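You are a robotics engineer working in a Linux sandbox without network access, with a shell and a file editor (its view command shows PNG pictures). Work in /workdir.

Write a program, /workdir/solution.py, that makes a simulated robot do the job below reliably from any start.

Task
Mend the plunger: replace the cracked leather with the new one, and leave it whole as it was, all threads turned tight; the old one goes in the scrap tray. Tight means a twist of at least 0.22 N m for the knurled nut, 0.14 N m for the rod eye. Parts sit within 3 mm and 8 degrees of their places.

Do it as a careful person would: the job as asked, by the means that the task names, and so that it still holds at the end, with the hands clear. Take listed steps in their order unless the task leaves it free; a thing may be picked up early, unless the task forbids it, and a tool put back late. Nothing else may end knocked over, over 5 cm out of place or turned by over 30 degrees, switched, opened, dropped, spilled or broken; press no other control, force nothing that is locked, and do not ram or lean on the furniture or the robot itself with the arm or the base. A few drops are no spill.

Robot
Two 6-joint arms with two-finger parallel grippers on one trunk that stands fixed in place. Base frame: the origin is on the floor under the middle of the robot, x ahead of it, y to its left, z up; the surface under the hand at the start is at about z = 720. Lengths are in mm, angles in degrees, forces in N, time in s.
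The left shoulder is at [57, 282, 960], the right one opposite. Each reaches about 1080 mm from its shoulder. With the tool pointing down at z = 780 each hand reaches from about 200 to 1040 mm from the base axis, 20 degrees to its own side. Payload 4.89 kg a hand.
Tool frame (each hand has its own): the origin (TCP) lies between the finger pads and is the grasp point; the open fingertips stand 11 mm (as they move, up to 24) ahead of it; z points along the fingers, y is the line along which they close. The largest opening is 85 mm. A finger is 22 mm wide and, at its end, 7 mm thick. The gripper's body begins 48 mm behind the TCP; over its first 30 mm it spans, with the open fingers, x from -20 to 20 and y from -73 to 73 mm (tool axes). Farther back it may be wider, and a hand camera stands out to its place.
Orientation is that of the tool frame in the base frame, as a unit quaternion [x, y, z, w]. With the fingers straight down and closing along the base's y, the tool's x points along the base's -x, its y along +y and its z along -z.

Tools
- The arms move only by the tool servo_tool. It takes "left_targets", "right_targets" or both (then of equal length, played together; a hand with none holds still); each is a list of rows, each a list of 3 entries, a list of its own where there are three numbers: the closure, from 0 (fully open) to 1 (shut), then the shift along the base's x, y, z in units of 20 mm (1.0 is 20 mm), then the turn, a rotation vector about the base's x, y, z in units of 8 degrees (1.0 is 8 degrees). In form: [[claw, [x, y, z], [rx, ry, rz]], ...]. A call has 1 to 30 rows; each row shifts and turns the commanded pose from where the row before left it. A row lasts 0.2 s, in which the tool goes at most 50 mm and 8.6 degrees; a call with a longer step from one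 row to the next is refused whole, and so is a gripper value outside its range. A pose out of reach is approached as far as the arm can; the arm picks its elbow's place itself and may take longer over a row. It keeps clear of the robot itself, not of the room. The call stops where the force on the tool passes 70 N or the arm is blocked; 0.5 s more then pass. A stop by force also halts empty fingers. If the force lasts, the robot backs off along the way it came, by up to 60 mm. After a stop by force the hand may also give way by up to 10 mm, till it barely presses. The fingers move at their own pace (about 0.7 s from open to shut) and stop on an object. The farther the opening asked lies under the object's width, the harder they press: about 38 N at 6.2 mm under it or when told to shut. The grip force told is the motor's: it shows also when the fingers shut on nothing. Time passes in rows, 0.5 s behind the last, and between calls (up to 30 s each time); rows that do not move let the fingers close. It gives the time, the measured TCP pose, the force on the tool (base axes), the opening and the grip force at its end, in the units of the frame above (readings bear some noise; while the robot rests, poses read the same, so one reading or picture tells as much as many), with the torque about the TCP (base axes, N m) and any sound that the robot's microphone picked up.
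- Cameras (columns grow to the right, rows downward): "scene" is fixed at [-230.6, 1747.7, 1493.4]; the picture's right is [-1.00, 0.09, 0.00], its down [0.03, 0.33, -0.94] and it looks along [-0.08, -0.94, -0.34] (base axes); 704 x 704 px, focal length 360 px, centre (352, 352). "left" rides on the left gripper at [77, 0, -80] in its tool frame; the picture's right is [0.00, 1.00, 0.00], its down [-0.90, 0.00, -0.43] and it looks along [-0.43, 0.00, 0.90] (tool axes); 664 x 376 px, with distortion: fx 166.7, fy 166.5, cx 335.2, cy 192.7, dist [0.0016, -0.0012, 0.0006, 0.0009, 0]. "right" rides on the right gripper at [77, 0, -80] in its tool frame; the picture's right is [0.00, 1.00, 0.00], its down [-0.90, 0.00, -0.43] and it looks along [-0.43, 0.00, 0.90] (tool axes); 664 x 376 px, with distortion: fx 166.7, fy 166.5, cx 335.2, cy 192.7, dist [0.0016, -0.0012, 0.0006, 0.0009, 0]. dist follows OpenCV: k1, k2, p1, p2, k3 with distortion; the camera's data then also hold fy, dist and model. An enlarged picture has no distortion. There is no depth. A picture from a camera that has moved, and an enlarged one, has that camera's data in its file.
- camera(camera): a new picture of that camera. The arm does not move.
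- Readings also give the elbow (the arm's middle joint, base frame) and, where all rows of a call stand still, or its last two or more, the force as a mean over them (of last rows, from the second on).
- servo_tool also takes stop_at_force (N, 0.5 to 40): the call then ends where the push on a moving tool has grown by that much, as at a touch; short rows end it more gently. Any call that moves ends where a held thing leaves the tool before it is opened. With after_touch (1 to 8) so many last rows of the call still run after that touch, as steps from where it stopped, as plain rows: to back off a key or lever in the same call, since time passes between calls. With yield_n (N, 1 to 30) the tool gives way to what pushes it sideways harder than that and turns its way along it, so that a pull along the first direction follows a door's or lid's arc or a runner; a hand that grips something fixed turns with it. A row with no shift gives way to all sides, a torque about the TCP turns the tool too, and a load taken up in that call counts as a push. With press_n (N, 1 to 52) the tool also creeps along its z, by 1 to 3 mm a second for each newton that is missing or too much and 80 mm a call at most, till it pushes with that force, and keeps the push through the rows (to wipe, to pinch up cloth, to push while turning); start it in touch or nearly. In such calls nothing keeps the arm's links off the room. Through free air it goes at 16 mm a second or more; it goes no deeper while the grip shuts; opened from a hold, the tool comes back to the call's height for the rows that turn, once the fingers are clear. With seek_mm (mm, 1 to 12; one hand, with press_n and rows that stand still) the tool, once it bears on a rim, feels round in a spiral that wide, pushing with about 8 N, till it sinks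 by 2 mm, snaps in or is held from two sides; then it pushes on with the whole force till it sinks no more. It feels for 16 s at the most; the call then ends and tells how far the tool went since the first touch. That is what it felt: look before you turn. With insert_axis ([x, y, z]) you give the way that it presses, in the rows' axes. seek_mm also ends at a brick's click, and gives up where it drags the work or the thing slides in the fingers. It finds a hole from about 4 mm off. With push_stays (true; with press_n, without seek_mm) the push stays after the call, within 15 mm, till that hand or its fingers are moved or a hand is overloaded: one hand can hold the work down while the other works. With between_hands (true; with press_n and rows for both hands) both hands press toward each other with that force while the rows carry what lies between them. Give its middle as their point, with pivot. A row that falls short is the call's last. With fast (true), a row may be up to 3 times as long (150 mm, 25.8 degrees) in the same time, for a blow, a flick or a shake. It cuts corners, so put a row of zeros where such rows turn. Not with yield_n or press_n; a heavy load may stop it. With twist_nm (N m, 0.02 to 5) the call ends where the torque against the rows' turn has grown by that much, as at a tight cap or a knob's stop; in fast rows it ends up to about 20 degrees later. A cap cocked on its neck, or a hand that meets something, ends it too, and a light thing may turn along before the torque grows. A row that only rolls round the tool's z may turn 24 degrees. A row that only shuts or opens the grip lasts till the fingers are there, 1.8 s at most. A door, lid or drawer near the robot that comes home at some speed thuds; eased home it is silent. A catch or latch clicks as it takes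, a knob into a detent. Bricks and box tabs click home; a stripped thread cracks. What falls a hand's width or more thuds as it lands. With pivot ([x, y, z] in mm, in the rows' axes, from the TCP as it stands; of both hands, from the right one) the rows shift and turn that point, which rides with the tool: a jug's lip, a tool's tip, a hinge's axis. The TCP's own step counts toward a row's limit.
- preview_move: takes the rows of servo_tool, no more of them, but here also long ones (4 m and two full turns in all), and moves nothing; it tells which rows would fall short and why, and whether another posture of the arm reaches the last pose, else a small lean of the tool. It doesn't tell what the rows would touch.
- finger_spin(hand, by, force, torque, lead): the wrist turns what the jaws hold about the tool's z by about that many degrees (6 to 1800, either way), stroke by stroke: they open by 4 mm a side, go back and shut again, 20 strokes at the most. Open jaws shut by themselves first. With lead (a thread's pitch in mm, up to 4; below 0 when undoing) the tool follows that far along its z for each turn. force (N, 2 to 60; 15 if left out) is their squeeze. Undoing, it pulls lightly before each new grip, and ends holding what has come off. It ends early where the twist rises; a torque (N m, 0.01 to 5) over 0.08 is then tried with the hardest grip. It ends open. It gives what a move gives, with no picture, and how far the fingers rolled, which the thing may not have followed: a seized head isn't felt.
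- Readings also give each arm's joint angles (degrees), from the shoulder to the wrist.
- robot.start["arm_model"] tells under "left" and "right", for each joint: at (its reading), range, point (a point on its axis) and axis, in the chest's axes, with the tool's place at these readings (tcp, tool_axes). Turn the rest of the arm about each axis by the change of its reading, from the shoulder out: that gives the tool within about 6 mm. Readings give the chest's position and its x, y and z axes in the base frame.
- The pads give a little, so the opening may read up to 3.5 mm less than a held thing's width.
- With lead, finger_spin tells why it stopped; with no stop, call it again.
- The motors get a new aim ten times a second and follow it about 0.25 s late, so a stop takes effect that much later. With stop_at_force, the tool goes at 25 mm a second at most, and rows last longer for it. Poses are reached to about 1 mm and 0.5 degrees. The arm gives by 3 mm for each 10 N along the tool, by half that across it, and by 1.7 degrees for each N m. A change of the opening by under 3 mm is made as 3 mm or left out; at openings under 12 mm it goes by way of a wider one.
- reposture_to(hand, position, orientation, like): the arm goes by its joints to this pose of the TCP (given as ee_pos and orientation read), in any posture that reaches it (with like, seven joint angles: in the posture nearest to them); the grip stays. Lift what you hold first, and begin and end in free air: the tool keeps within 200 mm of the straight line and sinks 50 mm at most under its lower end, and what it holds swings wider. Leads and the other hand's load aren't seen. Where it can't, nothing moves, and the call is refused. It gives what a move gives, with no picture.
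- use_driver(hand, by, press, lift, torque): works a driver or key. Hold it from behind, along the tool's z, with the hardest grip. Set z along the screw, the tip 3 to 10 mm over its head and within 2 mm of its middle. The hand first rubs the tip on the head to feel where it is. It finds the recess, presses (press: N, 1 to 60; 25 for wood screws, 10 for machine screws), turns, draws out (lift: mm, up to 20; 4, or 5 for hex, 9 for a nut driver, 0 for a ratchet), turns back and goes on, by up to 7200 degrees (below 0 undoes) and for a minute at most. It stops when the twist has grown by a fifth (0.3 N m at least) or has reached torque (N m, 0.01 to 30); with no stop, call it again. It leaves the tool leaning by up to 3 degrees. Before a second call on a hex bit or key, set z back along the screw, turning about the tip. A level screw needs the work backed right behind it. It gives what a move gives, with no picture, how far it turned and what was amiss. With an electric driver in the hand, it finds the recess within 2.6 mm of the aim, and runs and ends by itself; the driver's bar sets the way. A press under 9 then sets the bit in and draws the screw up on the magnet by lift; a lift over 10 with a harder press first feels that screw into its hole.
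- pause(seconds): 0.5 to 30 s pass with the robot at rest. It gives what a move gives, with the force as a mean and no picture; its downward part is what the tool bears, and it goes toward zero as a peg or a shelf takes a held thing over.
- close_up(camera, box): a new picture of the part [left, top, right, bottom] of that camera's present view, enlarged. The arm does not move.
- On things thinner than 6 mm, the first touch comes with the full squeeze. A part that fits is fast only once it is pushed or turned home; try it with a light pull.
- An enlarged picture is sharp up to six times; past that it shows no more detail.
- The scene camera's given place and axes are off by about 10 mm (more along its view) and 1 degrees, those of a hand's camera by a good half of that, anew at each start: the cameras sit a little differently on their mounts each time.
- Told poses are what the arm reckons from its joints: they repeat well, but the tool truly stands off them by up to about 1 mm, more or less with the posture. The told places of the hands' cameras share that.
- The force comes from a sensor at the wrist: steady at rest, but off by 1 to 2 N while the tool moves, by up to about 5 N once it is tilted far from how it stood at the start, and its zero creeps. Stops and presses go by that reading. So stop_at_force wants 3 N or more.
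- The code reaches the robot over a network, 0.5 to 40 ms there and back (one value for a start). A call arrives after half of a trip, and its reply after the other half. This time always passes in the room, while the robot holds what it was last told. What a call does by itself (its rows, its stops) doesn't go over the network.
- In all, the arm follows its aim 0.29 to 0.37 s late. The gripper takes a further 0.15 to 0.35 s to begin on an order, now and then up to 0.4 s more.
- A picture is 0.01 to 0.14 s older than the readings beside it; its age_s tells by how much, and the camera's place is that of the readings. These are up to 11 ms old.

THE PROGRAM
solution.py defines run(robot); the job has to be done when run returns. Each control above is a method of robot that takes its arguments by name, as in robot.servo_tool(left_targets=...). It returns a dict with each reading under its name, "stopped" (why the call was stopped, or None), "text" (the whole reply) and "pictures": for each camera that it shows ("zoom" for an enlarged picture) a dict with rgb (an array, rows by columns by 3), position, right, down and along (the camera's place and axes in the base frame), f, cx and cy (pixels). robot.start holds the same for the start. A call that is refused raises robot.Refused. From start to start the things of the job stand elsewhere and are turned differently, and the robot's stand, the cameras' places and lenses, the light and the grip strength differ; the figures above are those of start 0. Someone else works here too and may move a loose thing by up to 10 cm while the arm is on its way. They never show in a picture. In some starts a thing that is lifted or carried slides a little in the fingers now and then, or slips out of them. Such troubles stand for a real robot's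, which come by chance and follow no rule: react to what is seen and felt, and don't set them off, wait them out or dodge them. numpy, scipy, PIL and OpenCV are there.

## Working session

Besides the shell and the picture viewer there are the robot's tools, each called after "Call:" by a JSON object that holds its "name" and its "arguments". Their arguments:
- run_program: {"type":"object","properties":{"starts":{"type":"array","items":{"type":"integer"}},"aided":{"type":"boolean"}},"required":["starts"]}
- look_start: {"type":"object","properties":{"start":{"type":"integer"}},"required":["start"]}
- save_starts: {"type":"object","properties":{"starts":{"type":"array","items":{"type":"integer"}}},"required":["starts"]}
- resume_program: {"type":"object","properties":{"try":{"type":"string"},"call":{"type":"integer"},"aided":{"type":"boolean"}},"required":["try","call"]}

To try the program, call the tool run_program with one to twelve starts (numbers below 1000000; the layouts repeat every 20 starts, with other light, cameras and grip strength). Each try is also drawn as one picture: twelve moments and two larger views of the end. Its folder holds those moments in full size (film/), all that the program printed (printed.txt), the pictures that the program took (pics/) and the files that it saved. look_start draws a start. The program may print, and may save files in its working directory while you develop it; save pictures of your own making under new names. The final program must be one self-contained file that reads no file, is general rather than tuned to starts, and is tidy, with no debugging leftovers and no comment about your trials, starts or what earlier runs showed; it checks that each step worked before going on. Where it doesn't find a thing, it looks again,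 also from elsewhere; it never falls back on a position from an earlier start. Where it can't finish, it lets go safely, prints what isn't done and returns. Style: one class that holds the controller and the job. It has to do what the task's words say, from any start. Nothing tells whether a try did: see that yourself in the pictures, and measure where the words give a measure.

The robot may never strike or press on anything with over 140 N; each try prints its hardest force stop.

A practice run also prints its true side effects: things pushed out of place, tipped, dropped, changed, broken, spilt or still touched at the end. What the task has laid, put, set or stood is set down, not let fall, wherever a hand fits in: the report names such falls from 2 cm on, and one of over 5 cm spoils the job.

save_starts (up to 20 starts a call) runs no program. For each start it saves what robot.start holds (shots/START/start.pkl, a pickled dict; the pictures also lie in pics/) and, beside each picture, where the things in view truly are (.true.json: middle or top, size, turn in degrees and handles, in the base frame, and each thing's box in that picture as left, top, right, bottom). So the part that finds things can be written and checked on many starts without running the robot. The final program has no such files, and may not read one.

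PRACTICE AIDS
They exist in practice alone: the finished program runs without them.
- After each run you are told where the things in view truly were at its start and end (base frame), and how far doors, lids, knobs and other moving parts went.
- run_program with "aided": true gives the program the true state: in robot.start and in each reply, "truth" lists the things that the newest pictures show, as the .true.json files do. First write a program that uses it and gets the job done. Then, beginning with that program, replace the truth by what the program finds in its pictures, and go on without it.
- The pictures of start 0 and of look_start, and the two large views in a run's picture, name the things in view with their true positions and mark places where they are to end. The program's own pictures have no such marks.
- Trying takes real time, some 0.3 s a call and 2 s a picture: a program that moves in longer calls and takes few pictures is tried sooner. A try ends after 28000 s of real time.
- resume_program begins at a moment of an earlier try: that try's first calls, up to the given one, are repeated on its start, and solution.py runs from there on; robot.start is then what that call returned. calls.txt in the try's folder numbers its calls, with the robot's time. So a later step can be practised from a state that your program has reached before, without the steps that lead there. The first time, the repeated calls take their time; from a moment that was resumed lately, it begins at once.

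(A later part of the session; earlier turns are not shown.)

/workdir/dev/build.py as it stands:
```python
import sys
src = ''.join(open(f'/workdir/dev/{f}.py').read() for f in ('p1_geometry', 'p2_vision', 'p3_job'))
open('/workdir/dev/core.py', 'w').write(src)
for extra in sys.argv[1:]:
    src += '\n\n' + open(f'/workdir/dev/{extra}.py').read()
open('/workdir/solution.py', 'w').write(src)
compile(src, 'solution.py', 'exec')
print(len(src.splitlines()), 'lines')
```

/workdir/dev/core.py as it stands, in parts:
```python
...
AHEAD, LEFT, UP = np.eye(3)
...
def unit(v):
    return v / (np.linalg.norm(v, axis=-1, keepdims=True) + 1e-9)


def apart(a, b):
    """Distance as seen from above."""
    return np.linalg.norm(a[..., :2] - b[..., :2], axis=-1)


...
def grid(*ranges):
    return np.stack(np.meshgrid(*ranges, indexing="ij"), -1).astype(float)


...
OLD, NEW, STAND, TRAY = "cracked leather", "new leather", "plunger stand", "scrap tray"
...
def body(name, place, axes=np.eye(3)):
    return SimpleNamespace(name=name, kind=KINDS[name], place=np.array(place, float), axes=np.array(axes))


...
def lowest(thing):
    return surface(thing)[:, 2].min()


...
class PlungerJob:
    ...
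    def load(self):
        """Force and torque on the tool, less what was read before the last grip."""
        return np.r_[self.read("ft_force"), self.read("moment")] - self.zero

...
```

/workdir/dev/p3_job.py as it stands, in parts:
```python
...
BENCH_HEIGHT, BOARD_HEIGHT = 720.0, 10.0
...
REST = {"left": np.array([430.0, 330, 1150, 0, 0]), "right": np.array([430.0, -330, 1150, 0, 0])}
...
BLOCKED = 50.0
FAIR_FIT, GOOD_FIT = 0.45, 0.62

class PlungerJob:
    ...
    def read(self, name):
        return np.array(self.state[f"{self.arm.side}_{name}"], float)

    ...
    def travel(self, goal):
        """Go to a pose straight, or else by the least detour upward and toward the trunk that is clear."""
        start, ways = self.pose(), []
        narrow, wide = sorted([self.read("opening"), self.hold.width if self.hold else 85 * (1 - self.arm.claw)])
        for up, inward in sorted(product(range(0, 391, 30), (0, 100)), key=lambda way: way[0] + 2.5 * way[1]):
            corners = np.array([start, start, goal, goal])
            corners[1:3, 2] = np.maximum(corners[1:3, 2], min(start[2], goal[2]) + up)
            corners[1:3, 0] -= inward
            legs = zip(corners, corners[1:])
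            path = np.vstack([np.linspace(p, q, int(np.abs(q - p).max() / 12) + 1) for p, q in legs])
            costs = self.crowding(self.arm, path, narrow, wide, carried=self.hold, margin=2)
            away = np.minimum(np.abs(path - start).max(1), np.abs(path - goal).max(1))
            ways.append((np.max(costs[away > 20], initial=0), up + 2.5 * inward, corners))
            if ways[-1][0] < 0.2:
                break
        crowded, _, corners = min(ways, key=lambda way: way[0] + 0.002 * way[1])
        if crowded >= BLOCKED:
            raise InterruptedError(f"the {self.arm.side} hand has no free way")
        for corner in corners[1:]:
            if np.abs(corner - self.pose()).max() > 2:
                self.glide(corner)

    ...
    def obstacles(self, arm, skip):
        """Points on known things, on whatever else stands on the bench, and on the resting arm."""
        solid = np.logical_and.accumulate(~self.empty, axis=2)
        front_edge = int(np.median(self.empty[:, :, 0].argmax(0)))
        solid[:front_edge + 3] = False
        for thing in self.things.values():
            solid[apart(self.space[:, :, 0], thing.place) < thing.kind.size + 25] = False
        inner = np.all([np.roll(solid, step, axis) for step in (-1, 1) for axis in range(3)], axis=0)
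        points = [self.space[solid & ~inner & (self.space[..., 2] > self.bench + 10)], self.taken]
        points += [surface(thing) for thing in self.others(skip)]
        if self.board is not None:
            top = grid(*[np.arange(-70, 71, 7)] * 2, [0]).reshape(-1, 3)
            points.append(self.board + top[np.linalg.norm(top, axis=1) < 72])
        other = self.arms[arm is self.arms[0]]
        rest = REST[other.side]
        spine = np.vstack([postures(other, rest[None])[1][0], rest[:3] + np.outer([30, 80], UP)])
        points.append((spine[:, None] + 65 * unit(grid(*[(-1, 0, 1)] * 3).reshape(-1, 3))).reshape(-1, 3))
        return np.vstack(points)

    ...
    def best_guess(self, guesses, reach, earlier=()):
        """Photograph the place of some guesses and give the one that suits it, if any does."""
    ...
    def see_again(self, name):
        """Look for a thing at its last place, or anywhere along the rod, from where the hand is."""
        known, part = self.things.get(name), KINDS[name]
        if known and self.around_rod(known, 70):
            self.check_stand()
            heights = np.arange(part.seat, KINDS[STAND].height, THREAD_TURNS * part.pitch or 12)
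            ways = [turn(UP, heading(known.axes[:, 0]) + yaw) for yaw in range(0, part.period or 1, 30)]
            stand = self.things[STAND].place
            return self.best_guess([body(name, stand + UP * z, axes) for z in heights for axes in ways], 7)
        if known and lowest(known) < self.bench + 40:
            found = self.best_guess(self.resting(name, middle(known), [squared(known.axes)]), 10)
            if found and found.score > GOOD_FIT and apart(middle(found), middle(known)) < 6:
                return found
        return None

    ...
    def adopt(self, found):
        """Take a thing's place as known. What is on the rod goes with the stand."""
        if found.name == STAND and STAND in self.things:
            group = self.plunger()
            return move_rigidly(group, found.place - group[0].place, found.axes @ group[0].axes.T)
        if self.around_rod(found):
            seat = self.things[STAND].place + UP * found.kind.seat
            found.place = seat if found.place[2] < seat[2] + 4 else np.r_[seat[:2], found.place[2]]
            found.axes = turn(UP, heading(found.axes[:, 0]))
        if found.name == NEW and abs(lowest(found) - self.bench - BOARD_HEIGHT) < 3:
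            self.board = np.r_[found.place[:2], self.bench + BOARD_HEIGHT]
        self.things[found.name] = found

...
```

```bash
cd /workdir && cp dev/p3_job.py dev/p3_job.py.bak2 && python3 - <<'E'
p='dev/p3_job.py'; s=open(p).read()
def rep(a,b):
    global s
    assert s.count(a)==1,(s.count(a),a); s=s.replace(a,b)
rep('FAIR_FIT, GOOD_FIT = 0.45, 0.62','FAIR_FIT, SOUND_FIT, GOOD_FIT = 0.45, 0.55, 0.62')
rep('''        """Go to a pose straight, or else by the least detour upward and toward the trunk that is clear."""
''','''        """Go to a pose straight, or else by the least clear detour upward and toward the middle of the arm's reach."""
''')
rep('''        for up, inward in sorted(product(range(0, 391, 30), (0, 100)), key=lambda way: way[0] + 2.5 * way[1]):
''','''        hub = REST[self.arm.side][:2] * [1, 0.4]
        for up, inward in sorted(product(range(0, 391, 30), (0, 100, 200)), key=lambda way: way[0] + 2.5 * way[1]):
''')
rep('''            corners[1:3, 0] -= inward
''','''            corners[1:3, :2] += inward * unit(hub - corners[1:3, :2])
''')
rep('''        if crowded >= BLOCKED:
            raise InterruptedError(f"the {self.arm.side} hand has no free way")
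''','''        if crowded >= BLOCKED:
            self.arm.troubles.append(goal)
            raise InterruptedError(f"the {self.arm.side} hand has no free way")
''')
rep('''            top = grid(*[np.arange(-70, 71, 7)] * 2, [0]).reshape(-1, 3)
            points.append(self.board + top[np.linalg.norm(top, axis=1) < 72])
''','''            top = self.board + grid(*[np.arange(-70, 71, 7)] * 2, [0]).reshape(-1, 3)
            beside = apart(top, self.things[skip].place) < 45 if skip else False
            points.append(top[(apart(top, self.board) < 72) & ~beside])
''')
rep('''            return self.best_guess([body(name, stand + UP * z, axes) for z in heights for axes in ways], 7)
''','''            found = self.best_guess([body(name, stand + UP * z, axes) for z in heights for axes in ways], 7)
            return found if found and found.score > SOUND_FIT else None
''')
rep('''        if found.name == NEW and abs(lowest(found) - self.bench - BOARD_HEIGHT) < 3:
            self.board = np.r_[found.place[:2], self.bench + BOARD_HEIGHT]
''','''        on_board = found.name == NEW and abs(lowest(found) - self.bench - BOARD_HEIGHT) < 3
        if on_board and (self.board is None or apart(found.place, self.board) > 55):
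            self.board = np.r_[found.place[:2], self.bench + BOARD_HEIGHT]
''')
open(p,'w').write(s)
E
grep -n "~beside" dev/p3_job.py; python3 -c "print(~False)"
```

```text
183:            points.append(top[(apart(top, self.board) < 72) & ~beside])
-1
```

```bash
cd /workdir && python3 - <<'E'
p='dev/p3_job.py'; s=open(p).read()
def rep(a,b):
    global s
    assert s.count(a)==1,(s.count(a),a); s=s.replace(a,b)
rep('''            beside = apart(top, self.things[skip].place) < 45 if skip else False
            points.append(top[(apart(top, self.board) < 72) & ~beside])
''','''            top = top[apart(top, self.board) < 72]
            points.append(top[apart(top, self.things[skip].place) > 42] if skip else top)
''')
rep('''"""Go to a pose straight, or else by the least clear detour upward and toward the middle of the arm's reach."""''','''"""Go to a pose straight, or else by the least detour, upward and into easy reach, that is clear."""''')
open(p,'w').write(s)
E
python3 dev/build.py && (V=1 python3 dev/mock.py 14 3 > /tmp/m1.txt 2>&1 & SLIP=0.15 MOVE=0.1 python3 dev/mock.py 2 7 > /tmp/m2.txt 2>&1; wait); cat /tmp/m1.txt /tmp/m2.txt
```

```text
1348 lines
   21 plan rod eye bench ('right', np.float64(-0.04), -90, 0, 0)
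  120 plan valve weight bench ('right', np.float64(0.6), 0, 0, 0)
  144 plan valve disc bench ('right', np.float64(0.13), 0, 0, 0)
  169 plan knurled nut bench ('right', np.float64(0.68), -120, 0, 0)
  272 plan follower ring bench ('right', np.float64(0.71), -15, -35, -35)
  299 plan cracked leather scrap tray ('right', np.float64(0.31), 0, -35, -35)
  330 plan new leather rod ('right', np.float64(0.43), 90, -35, -35)
  362 plan follower ring rod ('right', np.float64(0.26), 0, -35, -35)
  389 plan knurled nut rod ('right', np.float64(0.52), 7, 0, 0)
  508 plan valve disc rod ('right', np.float64(0.51), 0, 0, 0)
  531 plan valve weight rod ('right', np.float64(0.6), 0, 0, 0)
  553 plan rod eye rod ('right', np.float64(0.05), 0, 0, 0)
The plunger is mended, and the old leather lies in the scrap tray.
START 14 ok t 657 calls 323 pics 95 ring 178 real 47
   23 plan rod eye bench ('right', np.float64(-0.04), -90, 0, 0)
  121 plan valve weight bench ('right', np.float64(0.6), 0, 0, 0)
  145 plan valve disc bench ('right', np.float64(0.13), 0, 0, 0)
  170 plan knurled nut bench ('right', np.float64(0.68), -120, 0, 0)
  273 plan follower ring bench ('right', np.float64(0.71), -15, -35, -35)
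  301 plan cracked leather scrap tray ('right', np.float64(0.31), 0, -35, -35)
  332 plan new leather rod ('right', np.float64(0.41), 60, -35, -35)
  363 plan follower ring rod ('right', np.float64(0.26), 0, -35, -35)
  389 plan knurled nut rod ('right', np.float64(0.52), 7, 0, 0)
  509 plan valve disc rod ('right', np.float64(0.51), 0, 0, 0)
  532 plan valve weight rod ('right', np.float64(0.6), 0, 0, 0)
  554 plan rod eye rod ('right', np.float64(0.05), 0, 0, 0)
The plunger is mended, and the old leather lies in the scrap tray.
START 3 ok t 658 calls 324 pics 87 ring 178 real 38
   [mock 2] MOVED new leather [ 742. -372.  720.]
   [mock 399] SLIP knurled nut to [ 410. -100.  727.] slant 0
Trying again: the knurled nut slipped out of the fingers.
The plunger is mended, and the old leather lies in the scrap tray.
START 2 ok t 673 calls 335 pics 105 ring -2 real 50
   [mock 105] SLIP rod eye to [ 598. -149.  731.] slant 102
Trying again: the rod eye slipped out of the fingers.
Trying again: the valve weight slipped out of the fingers.
   [mock 353] SLIP cracked leather to [710.  48. 730.] slant 0
Trying again: the cracked leather slipped out of the fingers.
The plunger is mended, and the old leather lies in the scrap tray.
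START 7 ok t 708 calls 356 pics 108 ring 178 real 49
```

```bash
cd /workdir && python3 dev/build.py hooks
```

```text
1432 lines
```

Call:
{"name": "run_program", "arguments": {"starts": [140,147,150,155,156,157,158,159], "aided": true}}

```text
start 140: the program ran to its end; ended at 757 s after 433 calls; force stops 0; side effects: none; picture: runs/020_start140/film.png
truly, at the start (base frame, mm): new leather middle [678.0, -242.0, 740.0], turned -108.0 degrees; follower ring middle [650.0, -20.0, 794.0], turned -90.0 degrees; valve disc middle [650.0, -20.0, 829.0], turned -90.0 degrees; valve weight middle [650.0, -20.0, 844.0], turned -90.0 degrees; knurled nut middle [650.0, -20.0, 816.0], turned -90.0 degrees; rod eye middle [650.0, -20.0, 887.0], turned -90.0 degrees; cracked leather middle [650.0, -20.0, 785.0], turned -90.0 degrees; scrap tin top [738.0, 315.0, 724.0], turned -81.0 degrees; leather board middle [678.0, -242.0, 725.0], turned -108.0 degrees; pump leaflet middle [905.0, -330.0, 853.0], turned -93.0 degrees
truly, at the end (base frame, mm): new leather middle [650.0, -20.0, 785.0], turned -108.0 degrees; follower ring middle [651.0, -20.0, 794.0], turned -92.0 degrees; valve disc middle [650.0, -20.0, 829.0], turned -89.0 degrees; valve weight middle [650.0, -21.0, 844.0], turned -89.0 degrees; knurled nut middle [650.0, -20.0, 816.0], turned 60.0 degrees; rod eye middle [650.0, -20.0, 887.0], turned -91.0 degrees; cracked leather middle [739.0, 315.0, 734.0], turned -75.0 degrees; scrap tin top [738.0, 315.0, 724.0], turned -81.0 degrees
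truly, parts that move: cream market box lid flap turns from 90 (shut) to 0 (open) degrees: 0 at the start, 0 to 0 on the way, 0 at the end
The plunger is mended, and the old leather lies in the scrap tray.

start 147: the program ran to its end; ended at 792 s after 464 calls; force stops 0; side effects: none; picture: runs/020_start147/film.png
truly, at the start (base frame, mm): new leather middle [745.0, -365.0, 740.0], turned -66.0 degrees; follower ring middle [700.0, -170.0, 794.0], turned -90.0 degrees; valve disc middle [700.0, -170.0, 829.0], turned -90.0 degrees; valve weight middle [700.0, -170.0, 844.0], turned -90.0 degrees; knurled nut middle [700.0, -170.0, 816.0], turned -90.0 degrees; rod eye middle [700.0, -170.0, 887.0], turned -90.0 degrees; cracked leather middle [700.0, -170.0, 785.0], turned -90.0 degrees; scrap tin top [752.0, 163.0, 724.0], turned -118.0 degrees; scrap tray middle [752.0, 163.0, 732.0], turned -118.0 degrees
truly, at the end (base frame, mm): new leather middle [700.0, -170.0, 785.0], turned -74.0 degrees; follower ring middle [701.0, -170.0, 794.0], turned -83.0 degrees; valve disc middle [700.0, -169.0, 829.0], turned -90.0 degrees; valve weight middle [700.0, -169.0, 844.0], turned -90.0 degrees; knurled nut middle [700.0, -170.0, 816.0], turned 60.0 degrees; rod eye middle [700.0, -170.0, 887.0], turned -92.0 degrees; cracked leather middle [753.0, 162.0, 734.0], turned -75.0 degrees; scrap tin top [752.0, 163.0, 724.0], turned -118.0 degrees
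truly, parts that move: cream market box lid turns from 90 (shut) to 0 (open) degrees: 0 at the start, 0 to 0 on the way, 0 at the end; cream market box lid flap turns from 90 (shut) to 0 (open) degrees: 0 at the start, 0 to 0 on the way, 0 at the end
Trying again: the tray is not where it was seen.
The plunger is mended, and the old leather lies in the scrap tray.

start 150: the program ran to its end; ended at 807 s after 471 calls; force stops 0; side effects: none; picture: runs/020_start150/film.png
truly, at the start (base frame, mm): new leather middle [705.0, -249.0, 740.0], turned -74.0 degrees; follower ring middle [650.0, -70.0, 794.0], turned -90.0 degrees; valve disc middle [650.0, -70.0, 829.0], turned -90.0 degrees; valve weight middle [650.0, -70.0, 844.0], turned -90.0 degrees; knurled nut middle [650.0, -70.0, 816.0], turned -90.0 degrees; rod eye middle [650.0, -70.0, 887.0], turned -90.0 degrees; cracked leather middle [650.0, -70.0, 785.0], turned -90.0 degrees; scrap tin top [747.0, 249.0, 724.0], turned -119.0 degrees; pump leaflet middle [913.0, -367.0, 853.0], turned -95.0 degrees; leather board middle [705.0, -249.0, 725.0], turned -74.0 degrees; blackcurrant jam jar middle [811.0, -748.0, 969.0], turned -174.0 degrees
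truly, at the end (base frame, mm): new leather middle [651.0, -70.0, 785.0], turned -76.0 degrees; follower ring middle [650.0, -70.0, 794.0], turned -91.0 degrees; valve disc middle [650.0, -71.0, 829.0], turned -79.0 degrees; valve weight middle [650.0, -71.0, 844.0], turned -91.0 degrees; knurled nut middle [650.0, -70.0, 816.0], turned 49.0 degrees; rod eye middle [650.0, -70.0, 887.0], turned -90.0 degrees; cracked leather middle [747.0, 249.0, 734.0], turned -90.0 degrees; scrap tin top [747.0, 249.0, 724.0], turned -119.0 degrees
truly, parts that move: cream market box left lid wing turns from 90 (shut) to 0 (open) degrees: 0 at the start, 0 to 0 on the way, 0 at the end; cream market box lid turns from 90 (shut) to 0 (open) degrees: 0 at the start, 0 to 0 on the way, 0 at the end; cream market box lid flap turns from 90 (shut) to 0 (open) degrees: 0 at the start, 0 to 0 on the way, 0 at the end
Trying again: the valve weight slipped out of the fingers.
The plunger is mended, and the old leather lies in the scrap tray.

start 155: the program ran to its end; ended at 783 s after 456 calls; force stops 0; side effects: none; picture: runs/020_start155/film.png
truly, at the start (base frame, mm): new leather middle [756.0, -266.0, 740.0], turned -70.0 degrees; follower ring middle [700.0, -20.0, 794.0], turned -90.0 degrees; valve disc middle [700.0, -20.0, 829.0], turned -90.0 degrees; valve weight middle [700.0, -20.0, 844.0], turned -90.0 degrees; rod eye middle [700.0, -20.0, 887.0], turned -90.0 degrees; cracked leather middle [700.0, -20.0, 785.0], turned -90.0 degrees; scrap tin top [758.0, 285.0, 724.0], turned -119.0 degrees
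truly, at the end (base frame, mm): new leather middle [701.0, -20.0, 785.0], turned -74.0 degrees; follower ring middle [700.0, -20.0, 794.0], turned -90.0 degrees; valve disc middle [701.0, -20.0, 829.0], turned -90.0 degrees; valve weight middle [700.0, -21.0, 844.0], turned -103.0 degrees; knurled nut middle [700.0, -20.0, 816.0], turned 51.0 degrees; rod eye middle [700.0, -20.0, 887.0], turned -89.0 degrees; cracked leather middle [760.0, 285.0, 734.0], turned -142.0 degrees; scrap tin top [758.0, 285.0, 724.0], turned -119.0 degrees
truly, parts that move: cream market box left back ear turns from 90 (shut) to 0 (open) degrees: 0 at the start, 0 to 0 on the way, 0 at the end; cream market box left lid wing turns from 90 (shut) to 0 (open) degrees: 0 at the start, 0 to 0 on the way, 0 at the end; cream market box back wall turns from 90 (shut) to 0 (open) degrees: -0 at the start, -0 to -0 on the way, -0 at the end; cream market box lid turns from 90 (shut) to 0 (open) degrees: 0 at the start, 0 to 0 on the way, 0 at the end
Trying again: the valve weight slipped out of the fingers.
Trying again: the knurled nut slipped out of the fingers.
Trying again: the follower ring slipped out of the fingers.
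Trying again: the cracked leather slipped out of the fingers.
The plunger is mended, and the old leather lies in the scrap tray.

start 156: the program ran to its end; ended at 786 s after 445 calls; force stops 0; side effects: none; picture: runs/020_start156/film.png
truly, at the start (base frame, mm): new leather middle [679.0, -265.0, 740.0], turned -118.0 degrees; follower ring middle [650.0, -70.0, 794.0], turned -90.0 degrees; valve disc middle [650.0, -70.0, 829.0], turned -90.0 degrees; valve weight middle [650.0, -70.0, 844.0], turned -90.0 degrees; rod eye middle [650.0, -70.0, 887.0], turned -90.0 degrees; cracked leather middle [650.0, -70.0, 785.0], turned -90.0 degrees; scrap tin top [718.0, 269.0, 724.0], turned -113.0 degrees; scrap tray middle [718.0, 269.0, 732.0], turned -113.0 degrees
truly, at the end (base frame, mm): new leather middle [650.0, -70.0, 785.0], turned -119.0 degrees; follower ring middle [650.0, -70.0, 794.0], turned -98.0 degrees; valve disc middle [650.0, -70.0, 829.0], turned -84.0 degrees; valve weight middle [649.0, -70.0, 844.0], turned -89.0 degrees; knurled nut middle [650.0, -70.0, 816.0], turned 64.0 degrees; rod eye middle [650.0, -70.0, 887.0], turned -93.0 degrees; cracked leather middle [718.0, 270.0, 734.0], turned -87.0 degrees; scrap tin top [718.0, 269.0, 724.0], turned -113.0 degrees
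truly, parts that move: cream market box left lid wing turns from 90 (shut) to 0 (open) degrees: 0 at the start, 0 to 0 on the way, 0 at the end; cream market box lid turns from 90 (shut) to 0 (open) degrees: 0 at the start, 0 to 0 on the way, 0 at the end; cream market box lid flap turns from 90 (shut) to 0 (open) degrees: 0 at the start, 0 to 0 on the way, 0 at the end
The plunger is mended, and the old leather lies in the scrap tray.

start 157: the program ran to its end; ended at 948 s after 536 calls; force stops 0; side effects: none; picture: runs/020_start157/film.png
truly, at the start (base frame, mm): new leather middle [675.0, -266.0, 740.0], turned -66.0 degrees; follower ring middle [650.0, -20.0, 794.0], turned -90.0 degrees; valve disc middle [650.0, -20.0, 829.0], turned -90.0 degrees; valve weight middle [650.0, -20.0, 844.0], turned -90.0 degrees; rod eye middle [650.0, -20.0, 887.0], turned -90.0 degrees; cracked leather middle [650.0, -20.0, 785.0], turned -90.0 degrees; scrap tin top [731.0, 309.0, 724.0], turned -102.0 degrees; leather board middle [675.0, -266.0, 725.0], turned -66.0 degrees; plunger stand middle [650.0, -20.0, 797.0], turned -90.0 degrees; pump leaflet middle [911.0, -322.0, 853.0], turned -93.0 degrees
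truly, at the end (base frame, mm): new leather middle [650.0, -20.0, 785.0], turned -37.0 degrees; follower ring middle [649.0, -21.0, 794.0], turned -93.0 degrees; valve disc middle [650.0, -20.0, 829.0], turned -89.0 degrees; valve weight middle [649.0, -20.0, 844.0], turned -87.0 degrees; knurled nut middle [650.0, -20.0, 816.0], turned 60.0 degrees; rod eye middle [650.0, -20.0, 887.0], turned -92.0 degrees; cracked leather middle [730.0, 309.0, 734.0], turned 50.0 degrees; scrap tin top [731.0, 309.0, 724.0], turned -102.0 degrees
truly, parts that move: cream market box left back ear turns from 90 (shut) to 0 (open) degrees: 0 at the start, 0 to 0 on the way, 0 at the end; cream market box left lid wing turns from 90 (shut) to 0 (open) degrees: 0 at the start, 0 to 0 on the way, 0 at the end; cream market box back wall turns from 90 (shut) to 0 (open) degrees: -0 at the start, -0 to -0 on the way, -0 at the end; cream market box lid turns from 90 (shut) to 0 (open) degrees: 0 at the start, 0 to 0 on the way, 0 at the end
Trying again: the tray is not where it was seen.
Trying again: the new leather does not go down to its place.
The plunger is mended, and the old leather lies in the scrap tray.

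start 158: the program ran to its end; ended at 783 s after 450 calls; force stops 0; side effects: none; picture: runs/020_start158/film.png
truly, at the start (base frame, mm): new leather middle [722.0, -160.0, 740.0], turned -100.0 degrees; follower ring middle [700.0, 30.0, 794.0], turned -90.0 degrees; valve disc middle [700.0, 30.0, 829.0], turned -90.0 degrees; valve weight middle [700.0, 30.0, 844.0], turned -90.0 degrees; knurled nut middle [700.0, 30.0, 816.0], turned -90.0 degrees; rod eye middle [700.0, 30.0, 887.0], turned -90.0 degrees; cracked leather middle [700.0, 30.0, 785.0], turned -90.0 degrees; scrap tin top [749.0, 363.0, 724.0], turned -100.0 degrees; leather board middle [722.0, -160.0, 725.0], turned -100.0 degrees; plunger stand middle [700.0, 30.0, 797.0], turned -90.0 degrees
truly, at the end (base frame, mm): new leather middle [701.0, 30.0, 785.0], turned -101.0 degrees; follower ring middle [700.0, 30.0, 794.0], turned -91.0 degrees; valve disc middle [699.0, 30.0, 829.0], turned -89.0 degrees; valve weight middle [700.0, 30.0, 844.0], turned -89.0 degrees; knurled nut middle [700.0, 30.0, 816.0], turned 72.0 degrees; rod eye middle [700.0, 30.0, 887.0], turned -108.0 degrees; cracked leather middle [748.0, 362.0, 734.0], turned -18.0 degrees; scrap tin top [749.0, 363.0, 724.0], turned -100.0 degrees
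truly, parts that move: cream market box lid flap turns from 90 (shut) to 0 (open) degrees: 0 at the start, 0 to 0 on the way, 0 at the end
The plunger is mended, and the old leather lies in the scrap tray.

start 159: the program ran to its end; ended at 1214 s after 723 calls; force stops 0; side effects: none; picture: runs/020_start159/film.png
truly, at the start (base frame, mm): new leather middle [679.0, -354.0, 740.0], turned -87.0 degrees; follower ring middle [650.0, -120.0, 794.0], turned -90.0 degrees; valve disc middle [650.0, -120.0, 829.0], turned -90.0 degrees; valve weight middle [650.0, -120.0, 844.0], turned -90.0 degrees; rod eye middle [650.0, -120.0, 887.0], turned -90.0 degrees; cracked leather middle [650.0, -120.0, 785.0], turned -90.0 degrees; scrap tin top [689.0, 215.0, 724.0], turned -109.0 degrees
truly, at the end (base frame, mm): new leather middle [651.0, -120.0, 785.0], turned 30.0 degrees; follower ring middle [651.0, -120.0, 794.0], turned -93.0 degrees; valve disc middle [651.0, -120.0, 829.0], turned -92.0 degrees; valve weight middle [651.0, -120.0, 844.0], turned -90.0 degrees; rod eye middle [650.0, -120.0, 887.0], turned -91.0 degrees; cracked leather middle [677.0, 233.0, 734.0], turned -160.0 degrees; scrap tin top [685.0, 216.0, 724.0], turned -108.0 degrees
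Trying again: the tray is not where it was seen.
Trying again: the tray is not where it was seen.
Trying again: the tray is not where it was seen.
Trying again: the tray is not where it was seen.
Trying again: the tray is not where it was seen.
Trying again: the tray is not where it was seen.
Trying again: the tray is not where it was seen.
Trying again: the new leather does not go down to its place.
Trying again: the new leather does not go down to its place.
The plunger is mended, and the old leather lies in the scrap tray.
```

```bash
cd /workdir; for s in 147 157 159; do echo == $s; grep -v '^ *[0-9.]*     ' runs/020_start$s/log.txt | grep -n 'tray\|TROUBLE\|TRUTH.*tin' | cut -c1-200 | head -70; done
```

```text
== 147
5:  23.1   guess scrap tray #14 n 9 score [0.68, 0.32, 0.32] colour 0.89 err [-2.8, 2.8, 0.5] slant 0.0/0 OK cpu 0.6
47: 342.1   guess scrap tray #43 n 1 score [0.71] colour 0.84 err [-2.7, 1.2, 0.5] slant 0.0/0 OK cpu 0.1
48: 342.1 PLAN cracked leather scrap tray ('right', [0.31, 0.07, -35.0, -35.0]) cpu 1.0
51: 366.1   guess scrap tray #45 n 1 score [0.58] colour 0.82 err [-3.4, 0.9, 0.5] slant 0.0/0 OK cpu 0.1
52: 366.1   guess scrap tray #46 n 9 score [0.38, 0.35, 0.34] colour 0.77 err [-20.1, 1.7, 0.5] slant 0.0/0 REJECTED cpu 0.7
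53: 366.1 TROUBLE the tray is not where it was seen []
56: 383.2   guess scrap tray #48 n 1 score [0.6] colour 0.64 err [-1.3, 1.1, 0.5] slant 0.0/0 OK cpu 0.1
57: 385.9   guess scrap tray #49 n 1 score [0.64] colour 0.96 err [-3.5, 1.4, 0.5] slant 0.0/0 OK cpu 0.1
58: 385.9 PLAN cracked leather scrap tray ('right', [0.62, -0.19, 0.0, 0.0]) cpu 0.5
61: 400.9   guess scrap tray #51 n 1 score [0.69] colour 0.74 err [-0.6, -0.3, 0.5] slant 0.0/0 OK cpu 0.1
== 157
8:  25.7   guess scrap tray #17 n 9 score [0.64, 0.41, 0.39] colour 0.90 err [3.2, -5.2, 0.5] slant 0.0/0 OK cpu 0.4
48: 360.3   guess scrap tray #44 n 1 score [0.66] colour 0.89 err [7.0, 0.3, 0.5] slant 0.0/0 OK cpu 0.1
49: 362.6   guess scrap tray #45 n 1 score [0.66] colour 0.96 err [1.4, -4.8, 0.5] slant 0.0/0 OK cpu 0.1
50: 362.6 PLAN cracked leather scrap tray ('right', [0.32, -0.87, -35.0, -35.0]) cpu 0.7
53: 386.8   guess scrap tray #47 n 1 score [0.57] colour 0.78 err [-0.7, -1.1, 0.5] slant 0.0/0 OK cpu 0.1
54: 386.8   guess scrap tray #48 n 9 score [0.38, 0.37, 0.34] colour 0.91 err [-16.1, -6.6, 0.5] slant 0.0/0 REJECTED cpu 0.8
55: 386.8 TROUBLE the tray is not where it was seen []
58: 405.4   guess scrap tray not in view
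59: 408.4   guess scrap tray #50 n 1 score [0.65] colour 0.96 err [1.5, -4.6, 0.5] slant 0.0/0 OK cpu 0.1
60: 408.4 PLAN cracked leather scrap tray ('right', [0.93, 0.56, 35.0, 35.0]) cpu 0.7
63: 428.8   guess scrap tray #52 n 1 score [0.76] colour 0.85 err [-0.1, -0.3, 0.5] slant 0.0/0 OK cpu 0.1
72: 491.8 TROUBLE the new leather does not go down to its place [('new leather', [650.0, -21.0, 816.0], 2)]
== 159
5:  22.5   guess scrap tray #14 n 9 score [0.49, 0.49, 0.48] colour 0.98 err [-15.1, -7.3, 0.5] slant 0.0/0 OK cpu 0.6
6:  22.5   guess scrap tray #15 n 9 score [0.44, 0.35, 0.19] colour 0.68 err [169.0, -494.9, 0.5] slant 0.0/0 REJECTED cpu 0.3
7:  22.5   guess scrap tray #16 n 9 score [0.27, 0.24, 0.0] colour 0.02 err [142.9, -816.3, 0.5] slant 0.0/0 REJECTED cpu 0.4
8:  22.5   guess scrap tray #17 n 9 score [0.0, 0.0, 0.0] colour 0.00 err [-141.2, -903.8, 0.5] slant 0.0/0 REJECTED cpu 0.5
46: 340.6   guess scrap tray #42 n 1 score [0.44] colour 0.91 err [-12.9, -7.0, 0.5] slant 0.0/0 REJECTED cpu 0.1
47: 343.8   guess scrap tray #43 n 1 score [0.58] colour 0.96 err [-11.1, -3.7, 0.5] slant 0.0/0 OK cpu 0.1
48: 343.8   guess scrap tray #44 n 9 score [0.61, 0.47, 0.44] colour 0.96 err [-10.8, -1.7, 0.5] slant 0.0/0 OK cpu 0.8
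49: 343.8   guess scrap tray #45 n 9 score [0.22, 0.21, 0.21] colour 0.10 err [-120.9, 43.6, 0.5] slant 0.0/0 REJECTED cpu 0.6
50: 343.8 PLAN cracked leather scrap tray ('right', [0.29, -0.17, -35.0, -35.0]) cpu 1.1
53: 369.6   guess scrap tray #47 n 1 score [0.52] colour 0.82 err [-10.3, -6.5, 0.5] slant 0.0/0 OK cpu 0.1
54: 369.6   guess scrap tray #48 n 9 score [0.42, 0.38, 0.36] colour 0.51 err [-25.0, 5.2, 0.5] slant 0.0/0 REJECTED cpu 0.8
55: 369.6 TROUBLE the tray is not where it was seen []
58: 388.0   guess scrap tray not in view
59: 391.1   guess scrap tray #50 n 1 score [0.59] colour 0.93 err [-10.8, -0.7, 0.5] slant 0.0/0 OK cpu 0.1
60: 391.1   guess scrap tray #51 n 9 score [0.57, 0.5, 0.45] colour 0.95 err [-10.5, -0.9, 0.5] slant 0.0/0 OK cpu 0.8
61: 391.1   guess scrap tray #52 n 9 score [0.21, 0.2, 0.19] colour 0.11 err [-118.2, 50.0, 0.5] slant 0.0/0 REJECTED cpu 0.8
62: 391.1 PLAN cracked leather scrap tray ('right', [0.59, -0.17, 0.0, 0.0]) cpu 0.5
65: 409.1   guess scrap tray #54 n 1 score [0.39] colour 0.68 err [-0.1, -9.3, 0.5] slant 0.0/0 REJECTED cpu 0.1
66: 409.1   guess scrap tray #55 n 9 score [0.36, 0.29, 0.29] colour 0.24 err [-30.5, 7.1, 0.5] slant 0.0/0 REJECTED cpu 0.6
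67: 409.1 TROUBLE the tray is not where it was seen []
70: 427.3   guess scrap tray #57 n 1 score [0.0] colour 0.00 err [-10.5, -0.9, 0.5] slant 0.0/0 REJECTED cpu 0.0
71: 429.9   guess scrap tray #58 n 1 score [0.56] colour 0.96 err [-10.7, -0.8, 0.5] slant 0.0/0 OK cpu 0.1
72: 429.9   guess scrap tray #59 n 9 score [0.58, 0.49, 0.47] colour 0.95 err [-10.9, -3.0, 0.5] slant 0.0/0 OK cpu 0.7
73: 429.9   guess scrap tray #60 n 9 score [0.22, 0.2, 0.19] colour 0.10 err [-118.7, 48.8, 0.5] slant 0.0/0 REJECTED cpu 0.9
74: 429.9 PLAN cracked leather scrap tray ('right', [0.61, -4.32, 0.0, 0.0]) cpu 0.6
77: 448.5   guess scrap tray #62 n 1 score [0.37] colour 0.96 err [-8.8, 3.1, 0.5] slant 0.0/0 REJECTED cpu 0.1
78: 448.5   guess scrap tray #63 n 9 score [0.37, 0.34, 0.34] colour 0.62 err [-18.1, 12.7, 0.5] slant 0.0/0 REJECTED cpu 0.7
79: 448.5 TROUBLE the tray is not where it was seen []
82: 466.3   guess scrap tray #65 n 1 score [0.42] colour 0.93 err [-10.5, -6.3, 0.5] slant 0.0/0 REJECTED cpu 0.1
83: 469.1   guess scrap tray #66 n 1 score [0.57] colour 0.94 err [-10.4, -1.1, 0.5] slant 0.0/0 OK cpu 0.1
84: 469.1   guess scrap tray #67 n 9 score [0.56, 0.5, 0.43] colour 0.96 err [-11.2, -2.7, 0.5] slant 0.0/0 OK cpu 0.8
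85: 469.1   guess scrap tray #68 n 9 score [0.21, 0.2, 0.2] colour 0.10 err [-116.7, 53.6, 0.5] slant 0.0/0 REJECTED cpu 0.7
86: 469.1 PLAN cracked leather scrap tray ('right', [0.61, -2.21, 0.0, 0.0]) cpu 0.6
89: 485.9   guess scrap tray #70 n 1 score [0.41] colour 0.46 err [-13.4, -7.6, 0.5] slant 0.0/0 REJECTED cpu 0.1
90: 485.9   guess scrap tray #71 n 9 score [0.31, 0.26, 0.25] colour 0.29 err [-29.0, -5.0, 0.5] slant 0.0/0 REJECTED cpu 0.7
91: 485.9   guess scrap tray #72 n 9 score [0.21, 0.0, 0.0] colour 0.03 err [50.5, -49.6, 0.5] slant 0.0/0 REJECTED cpu 0.6
92: 485.9 TROUBLE the tray is not where it was seen []
95: 504.6   guess scrap tray #74 n 1 score [0.0] colour 0.00 err [-11.2, -2.7, 0.5] slant 0.0/0 REJECTED cpu 0.0
96: 507.2   guess scrap tray #75 n 1 score [0.59] colour 0.94 err [-10.4, -0.8, 0.5] slant 0.0/0 OK cpu 0.1
97: 507.2   guess scrap tray #76 n 9 score [0.57, 0.49, 0.46] colour 0.96 err [-11.0, -2.8, 0.5] slant 0.0/0 OK cpu 0.7
98: 507.2   guess scrap tray #77 n 9 score [0.2, 0.2, 0.19] colour 0.10 err [-116.8, 54.5, 0.5] slant 0.0/0 REJECTED cpu 0.8
99: 507.2 PLAN cracked leather scrap tray ('right', [0.63, -1.02, 0.0, 0.0]) cpu 0.7
102: 525.0   guess scrap tray #79 n 1 score [0.45] colour 0.95 err [-8.4, 6.5, 0.5] slant 0.0/0 REJECTED cpu 0.1
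103: 525.0   guess scrap tray #80 n 9 score [0.36, 0.33, 0.29] colour 0.90 err [-9.0, 12.1, 0.5] slant 0.0/0 REJECTED cpu 0.7
104: 525.0   guess scrap tray not in view
105: 525.0 TROUBLE the tray is not where it was seen []
108: 542.8   guess scrap tray not in view
109: 545.4   guess scrap tray #82 n 1 score [0.55] colour 0.93 err [-10.5, -0.8, 0.5] slant 0.0/0 OK cpu 0.1
110: 545.4   guess scrap tray #83 n 9 score [0.54, 0.49, 0.46] colour 0.96 err [-11.1, -2.9, 0.5] slant 0.0/0 OK cpu 0.7
111: 545.4   guess scrap tray #84 n 9 score [0.22, 0.2, 0.19] colour 0.10 err [-118.4, 49.6, 0.5] slant 0.0/0 REJECTED cpu 0.7
112: 545.4 PLAN cracked leather scrap tray ('right', [0.63, -0.91, 0.0, 0.0]) cpu 0.6
115: 562.3   guess scrap tray #86 n 1 score [0.4] colour 0.23 err [-11.1, -6.0, 0.5] slant 0.0/0 REJECTED cpu 0.1
116: 562.3   guess scrap tray #87 n 9 score [0.41, 0.38, 0.37] colour 0.11 err [15.1, -11.9, 0.5] slant 0.0/0 REJECTED cpu 0.6
117: 562.3   guess scrap tray #88 n 9 score [0.21, 0.21, 0.2] colour 0.05 err [-90.4, 6.6, 0.5] slant 0.0/0 REJECTED cpu 0.8
118: 562.3 TROUBLE the tray is not where it was seen []
121: 581.9   guess scrap tray #90 n 1 score [0.0] colour 0.00 err [-11.1, -2.9, 0.5] slant 0.0/0 REJECTED cpu 0.0
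122: 584.5   guess scrap tray #91 n 1 score [0.57] colour 0.95 err [-11.3, -3.0, 0.5] slant 0.0/0 OK cpu 0.1
123: 584.5   guess scrap tray #92 n 9 score [0.57, 0.49, 0.45] colour 0.95 err [-10.5, -1.5, 0.5] slant 0.0/0 OK cpu 0.7
124: 584.5   guess scrap tray #93 n 9 score [0.22, 0.2, 0.2] colour 0.10 err [-118.6, 49.3, 0.5] slant 0.0/0 REJECTED cpu 0.7
125: 584.5 PLAN cracked leather scrap tray ('right', [0.65, 0.34, 0.0, 0.0]) cpu 0.6
128: 605.6   guess scrap tray #95 n 1 score [0.48] colour 0.60 err [-12.1, -4.6, 0.5] slant 0.0/0 OK cpu 0.1
129: 605.6   guess scrap tray #96 n 9 score [0.44, 0.41, 0.41] colour 0.50 err [10.4, -5.5, 0.5] slant 0.0/0 REJECTED cpu 0.6
130: 605.6   guess scrap tray #97 n 9 score [0.23, 0.23, 0.23] colour 0.03 err [-73.1, 8.9, 0.5] slant 0.0/0 REJECTED cpu 0.6
131: 605.6 TROUBLE the tray is not where it was seen []
134: 624.6   guess scrap tray #99 n 1 score [0.0] colour 0.00 err [-10.5, -1.5, 0.5] slant 0.0/0 REJECTED cpu 0.0
135: 627.9   guess scrap tray #100 n 1 score [0.55] colour 0.96 err [-10.9, -1.2, 0.5] slant 0.0/0 OK cpu 0.1
136: 627.9   guess scrap tray #101 n 9 score [0.56, 0.47, 0.45] colour 0.94 err [-11.2, -3.1, 0.5] slant 0.0/0 OK cpu 0.7
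137: 627.9   guess scrap tray #102 n 9 score [0.19, 0.19, 0.19] colour 0.10 err [-117.1, 53.8, 0.5] slant 0.0/0 REJECTED cpu 0.8
138: 627.9 PLAN cracked leather scrap tray ('right', [0.64, 0.51, 0.0, 0.0]) cpu 0.5
141: 648.2   guess scrap tray #104 n 1 score [0.49] colour 0.93 err [-7.7, 5.4, 0.5] slant 0.0/0 OK cpu 0.1
```

View /workdir/runs/020_start159/film.png

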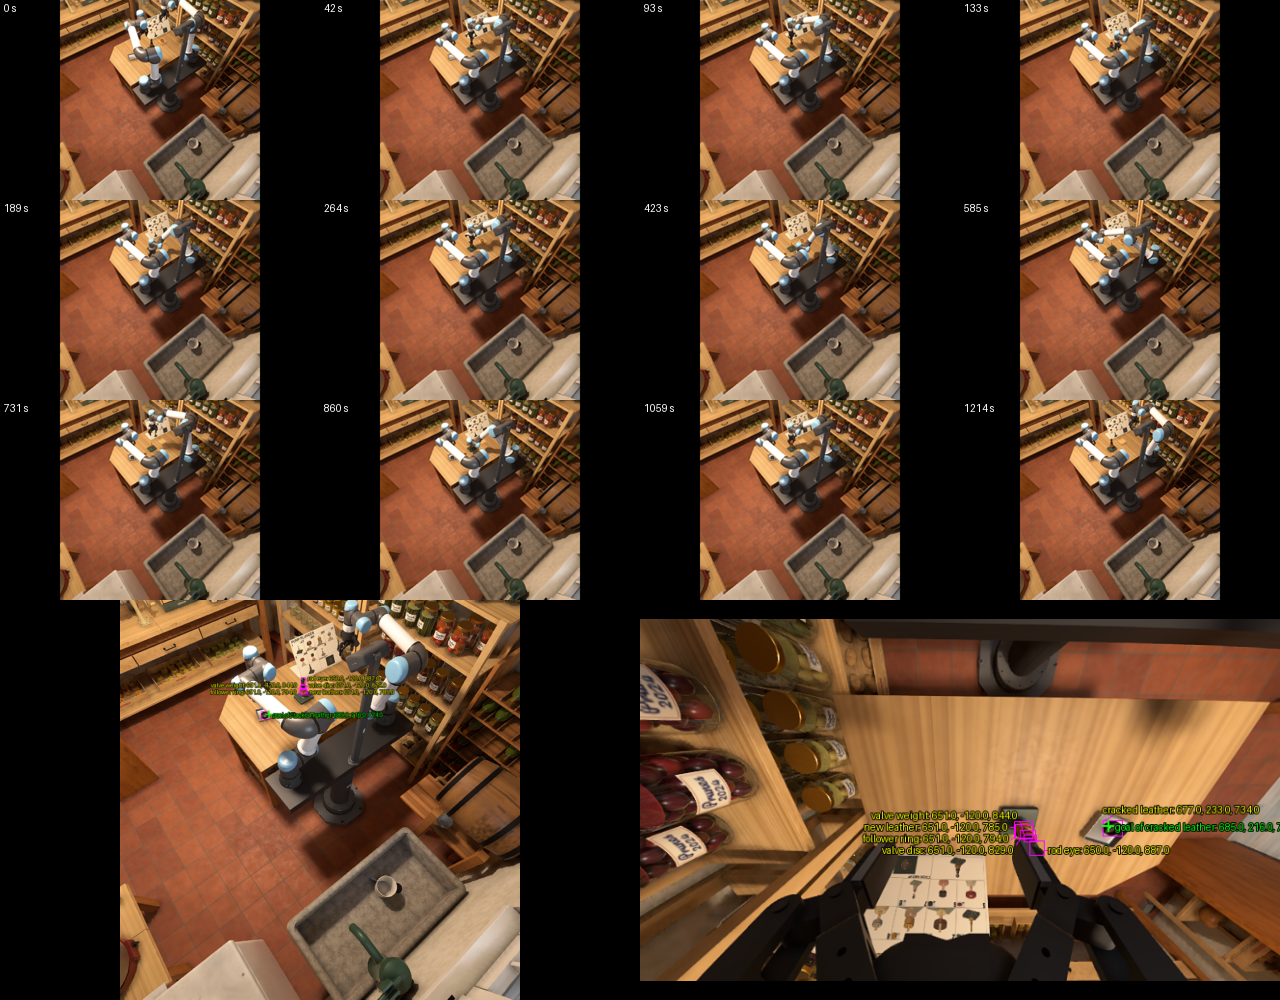

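```bash
cd /workdir && cat dev/mont.py; python3 - <<'E'
import json,glob
for s in range(20):
    o=set()
    for f in glob.glob(f'shots/{s}/pics/*.true.json'):
        for t in json.load(open(f))['things']:
            if 'scrap' in t['name'] or 'board' in t['name'] or 'stand' in t['name']: o.add((t['name'],tuple(t.get('size',[])),t.get('yaw')))
    print(s,sorted(o))
E
python3 dev/mont.py /tmp/m.png runs/020_start159/ov_0{14,43,47,50,54,62}_*.jpg runs/020_start147/ov_04{5,6}_*.jpg runs/020_start157/ov_047_*.jpg
```

```text
import sys
from PIL import Image, ImageDraw
# mont.py out cols [rot] files...
out=sys.argv[1]; cols=int(sys.argv[2]); fs=sys.argv[3:]
rot=0; sc=1.0
while fs and fs[0].startswith('-'):
    if fs[0]=='-r': rot=180
    elif fs[0].startswith('-s'): sc=float(fs[0][2:])
    fs=fs[1:]
ims=[Image.open(f).convert('RGB').rotate(rot) for f in fs]
ims=[i.resize((int(i.width*sc),int(i.height*sc)),Image.LANCZOS) for i in ims]
w=max(i.width for i in ims); h=max(i.height for i in ims)
M=Image.new('RGB',(w*cols,h*((len(ims)+cols-1)//cols)))
d=ImageDraw.Draw(M)
for k,(i,f) in enumerate(zip(ims,fs)):
    M.paste(i,((k%cols)*w,(k//cols)*h)); d.text(((k%cols)*w+3,(k//cols)*h+3),'/'.join(f.split('/')[-2:]),fill=(0,255,255))
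M.save(out)
0 [('scrap tin', (134.0, 114.0), -81.0)]
1 [('scrap tin', (134.0, 114.0), -111.0)]
2 [('leather board', (110.0, 110.0, 10.0), -72.0), ('scrap tin', (134.0, 114.0), -107.0), ('scrap tray', (140.0, 120.0, 25.0), -107.0)]
3 [('leather board', (110.0, 110.0, 10.0), 85.0), ('scrap tin', (134.0, 114.0), 70.0), ('scrap tray', (140.0, 120.0, 25.0), 70.0)]
4 [('plunger stand', (130.0, 110.0, 154.0), -90.0), ('scrap tin', (134.0, 114.0), -86.0)]
5 [('scrap tin', (134.0, 114.0), -81.0)]
6 [('leather board', (110.0, 110.0, 10.0), -103.0), ('plunger stand', (130.0, 110.0, 154.0), -90.0), ('scrap tin', (134.0, 114.0), -87.0), ('scrap tray', (140.0, 120.0, 25.0), -87.0)]
7 [('scrap tin', (134.0, 114.0), -118.0)]
8 [('scrap tin', (134.0, 114.0), -101.0)]
9 [('leather board', (110.0, 110.0, 10.0), -111.0), ('scrap tin', (134.0, 114.0), -97.0)]
10 [('leather board', (110.0, 110.0, 10.0), -74.0), ('plunger stand', (130.0, 110.0, 154.0), -90.0), ('scrap tin', (134.0, 114.0), -119.0)]
11 [('leather board', (110.0, 110.0, 10.0), -100.0), ('plunger stand', (130.0, 110.0, 154.0), -90.0), ('scrap tin', (134.0, 114.0), -100.0), ('scrap tray', (140.0, 120.0, 25.0), -100.0)]
12 [('scrap tin', (134.0, 114.0), -118.0)]
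13 [('leather board', (110.0, 110.0, 10.0), -81.0), ('scrap tin', (134.0, 114.0), -105.0)]
14 [('leather board', (110.0, 110.0, 10.0), 81.0), ('scrap tin', (134.0, 114.0), 68.0), ('scrap tray', (140.0, 120.0, 25.0), 68.0)]
15 [('leather board', (110.0, 110.0, 10.0), -70.0), ('scrap tin', (134.0, 114.0), -119.0)]
16 [('leather board', (110.0, 110.0, 10.0), -118.0), ('plunger stand', (130.0, 110.0, 154.0), -90.0), ('scrap tin', (134.0, 114.0), -113.0)]
17 [('scrap tin', (134.0, 114.0), -102.0)]
18 [('scrap tin', (134.0, 114.0), -100.0), ('scrap tray', (140.0, 120.0, 25.0), -100.0)]
19 [('leather board', (110.0, 110.0, 10.0), -87.0), ('scrap tin', (134.0, 114.0), -109.0), ('scrap tray', (140.0, 120.0, 25.0), -109.0)]Traceback (most recent call last):
  File "/workdir/dev/mont.py", line 4, in <module>
    out=sys.argv[1]; cols=int(sys.argv[2]); fs=sys.argv[3:]
                          ~~~^^^^^^^^^^^^^
ValueError: invalid literal for int() with base 10: 'runs/020_start159/ov_014_guess_tray.jpg'
```

```bash
cd /workdir && python3 dev/mont.py /tmp/m.png 3 -s0.8 runs/020_start159/ov_0{14,43,47,50,54,62}_*.jpg runs/020_start147/ov_04{5,6}_*.jpg runs/020_start157/ov_047_*.jpg
```

```text
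(no output)
```

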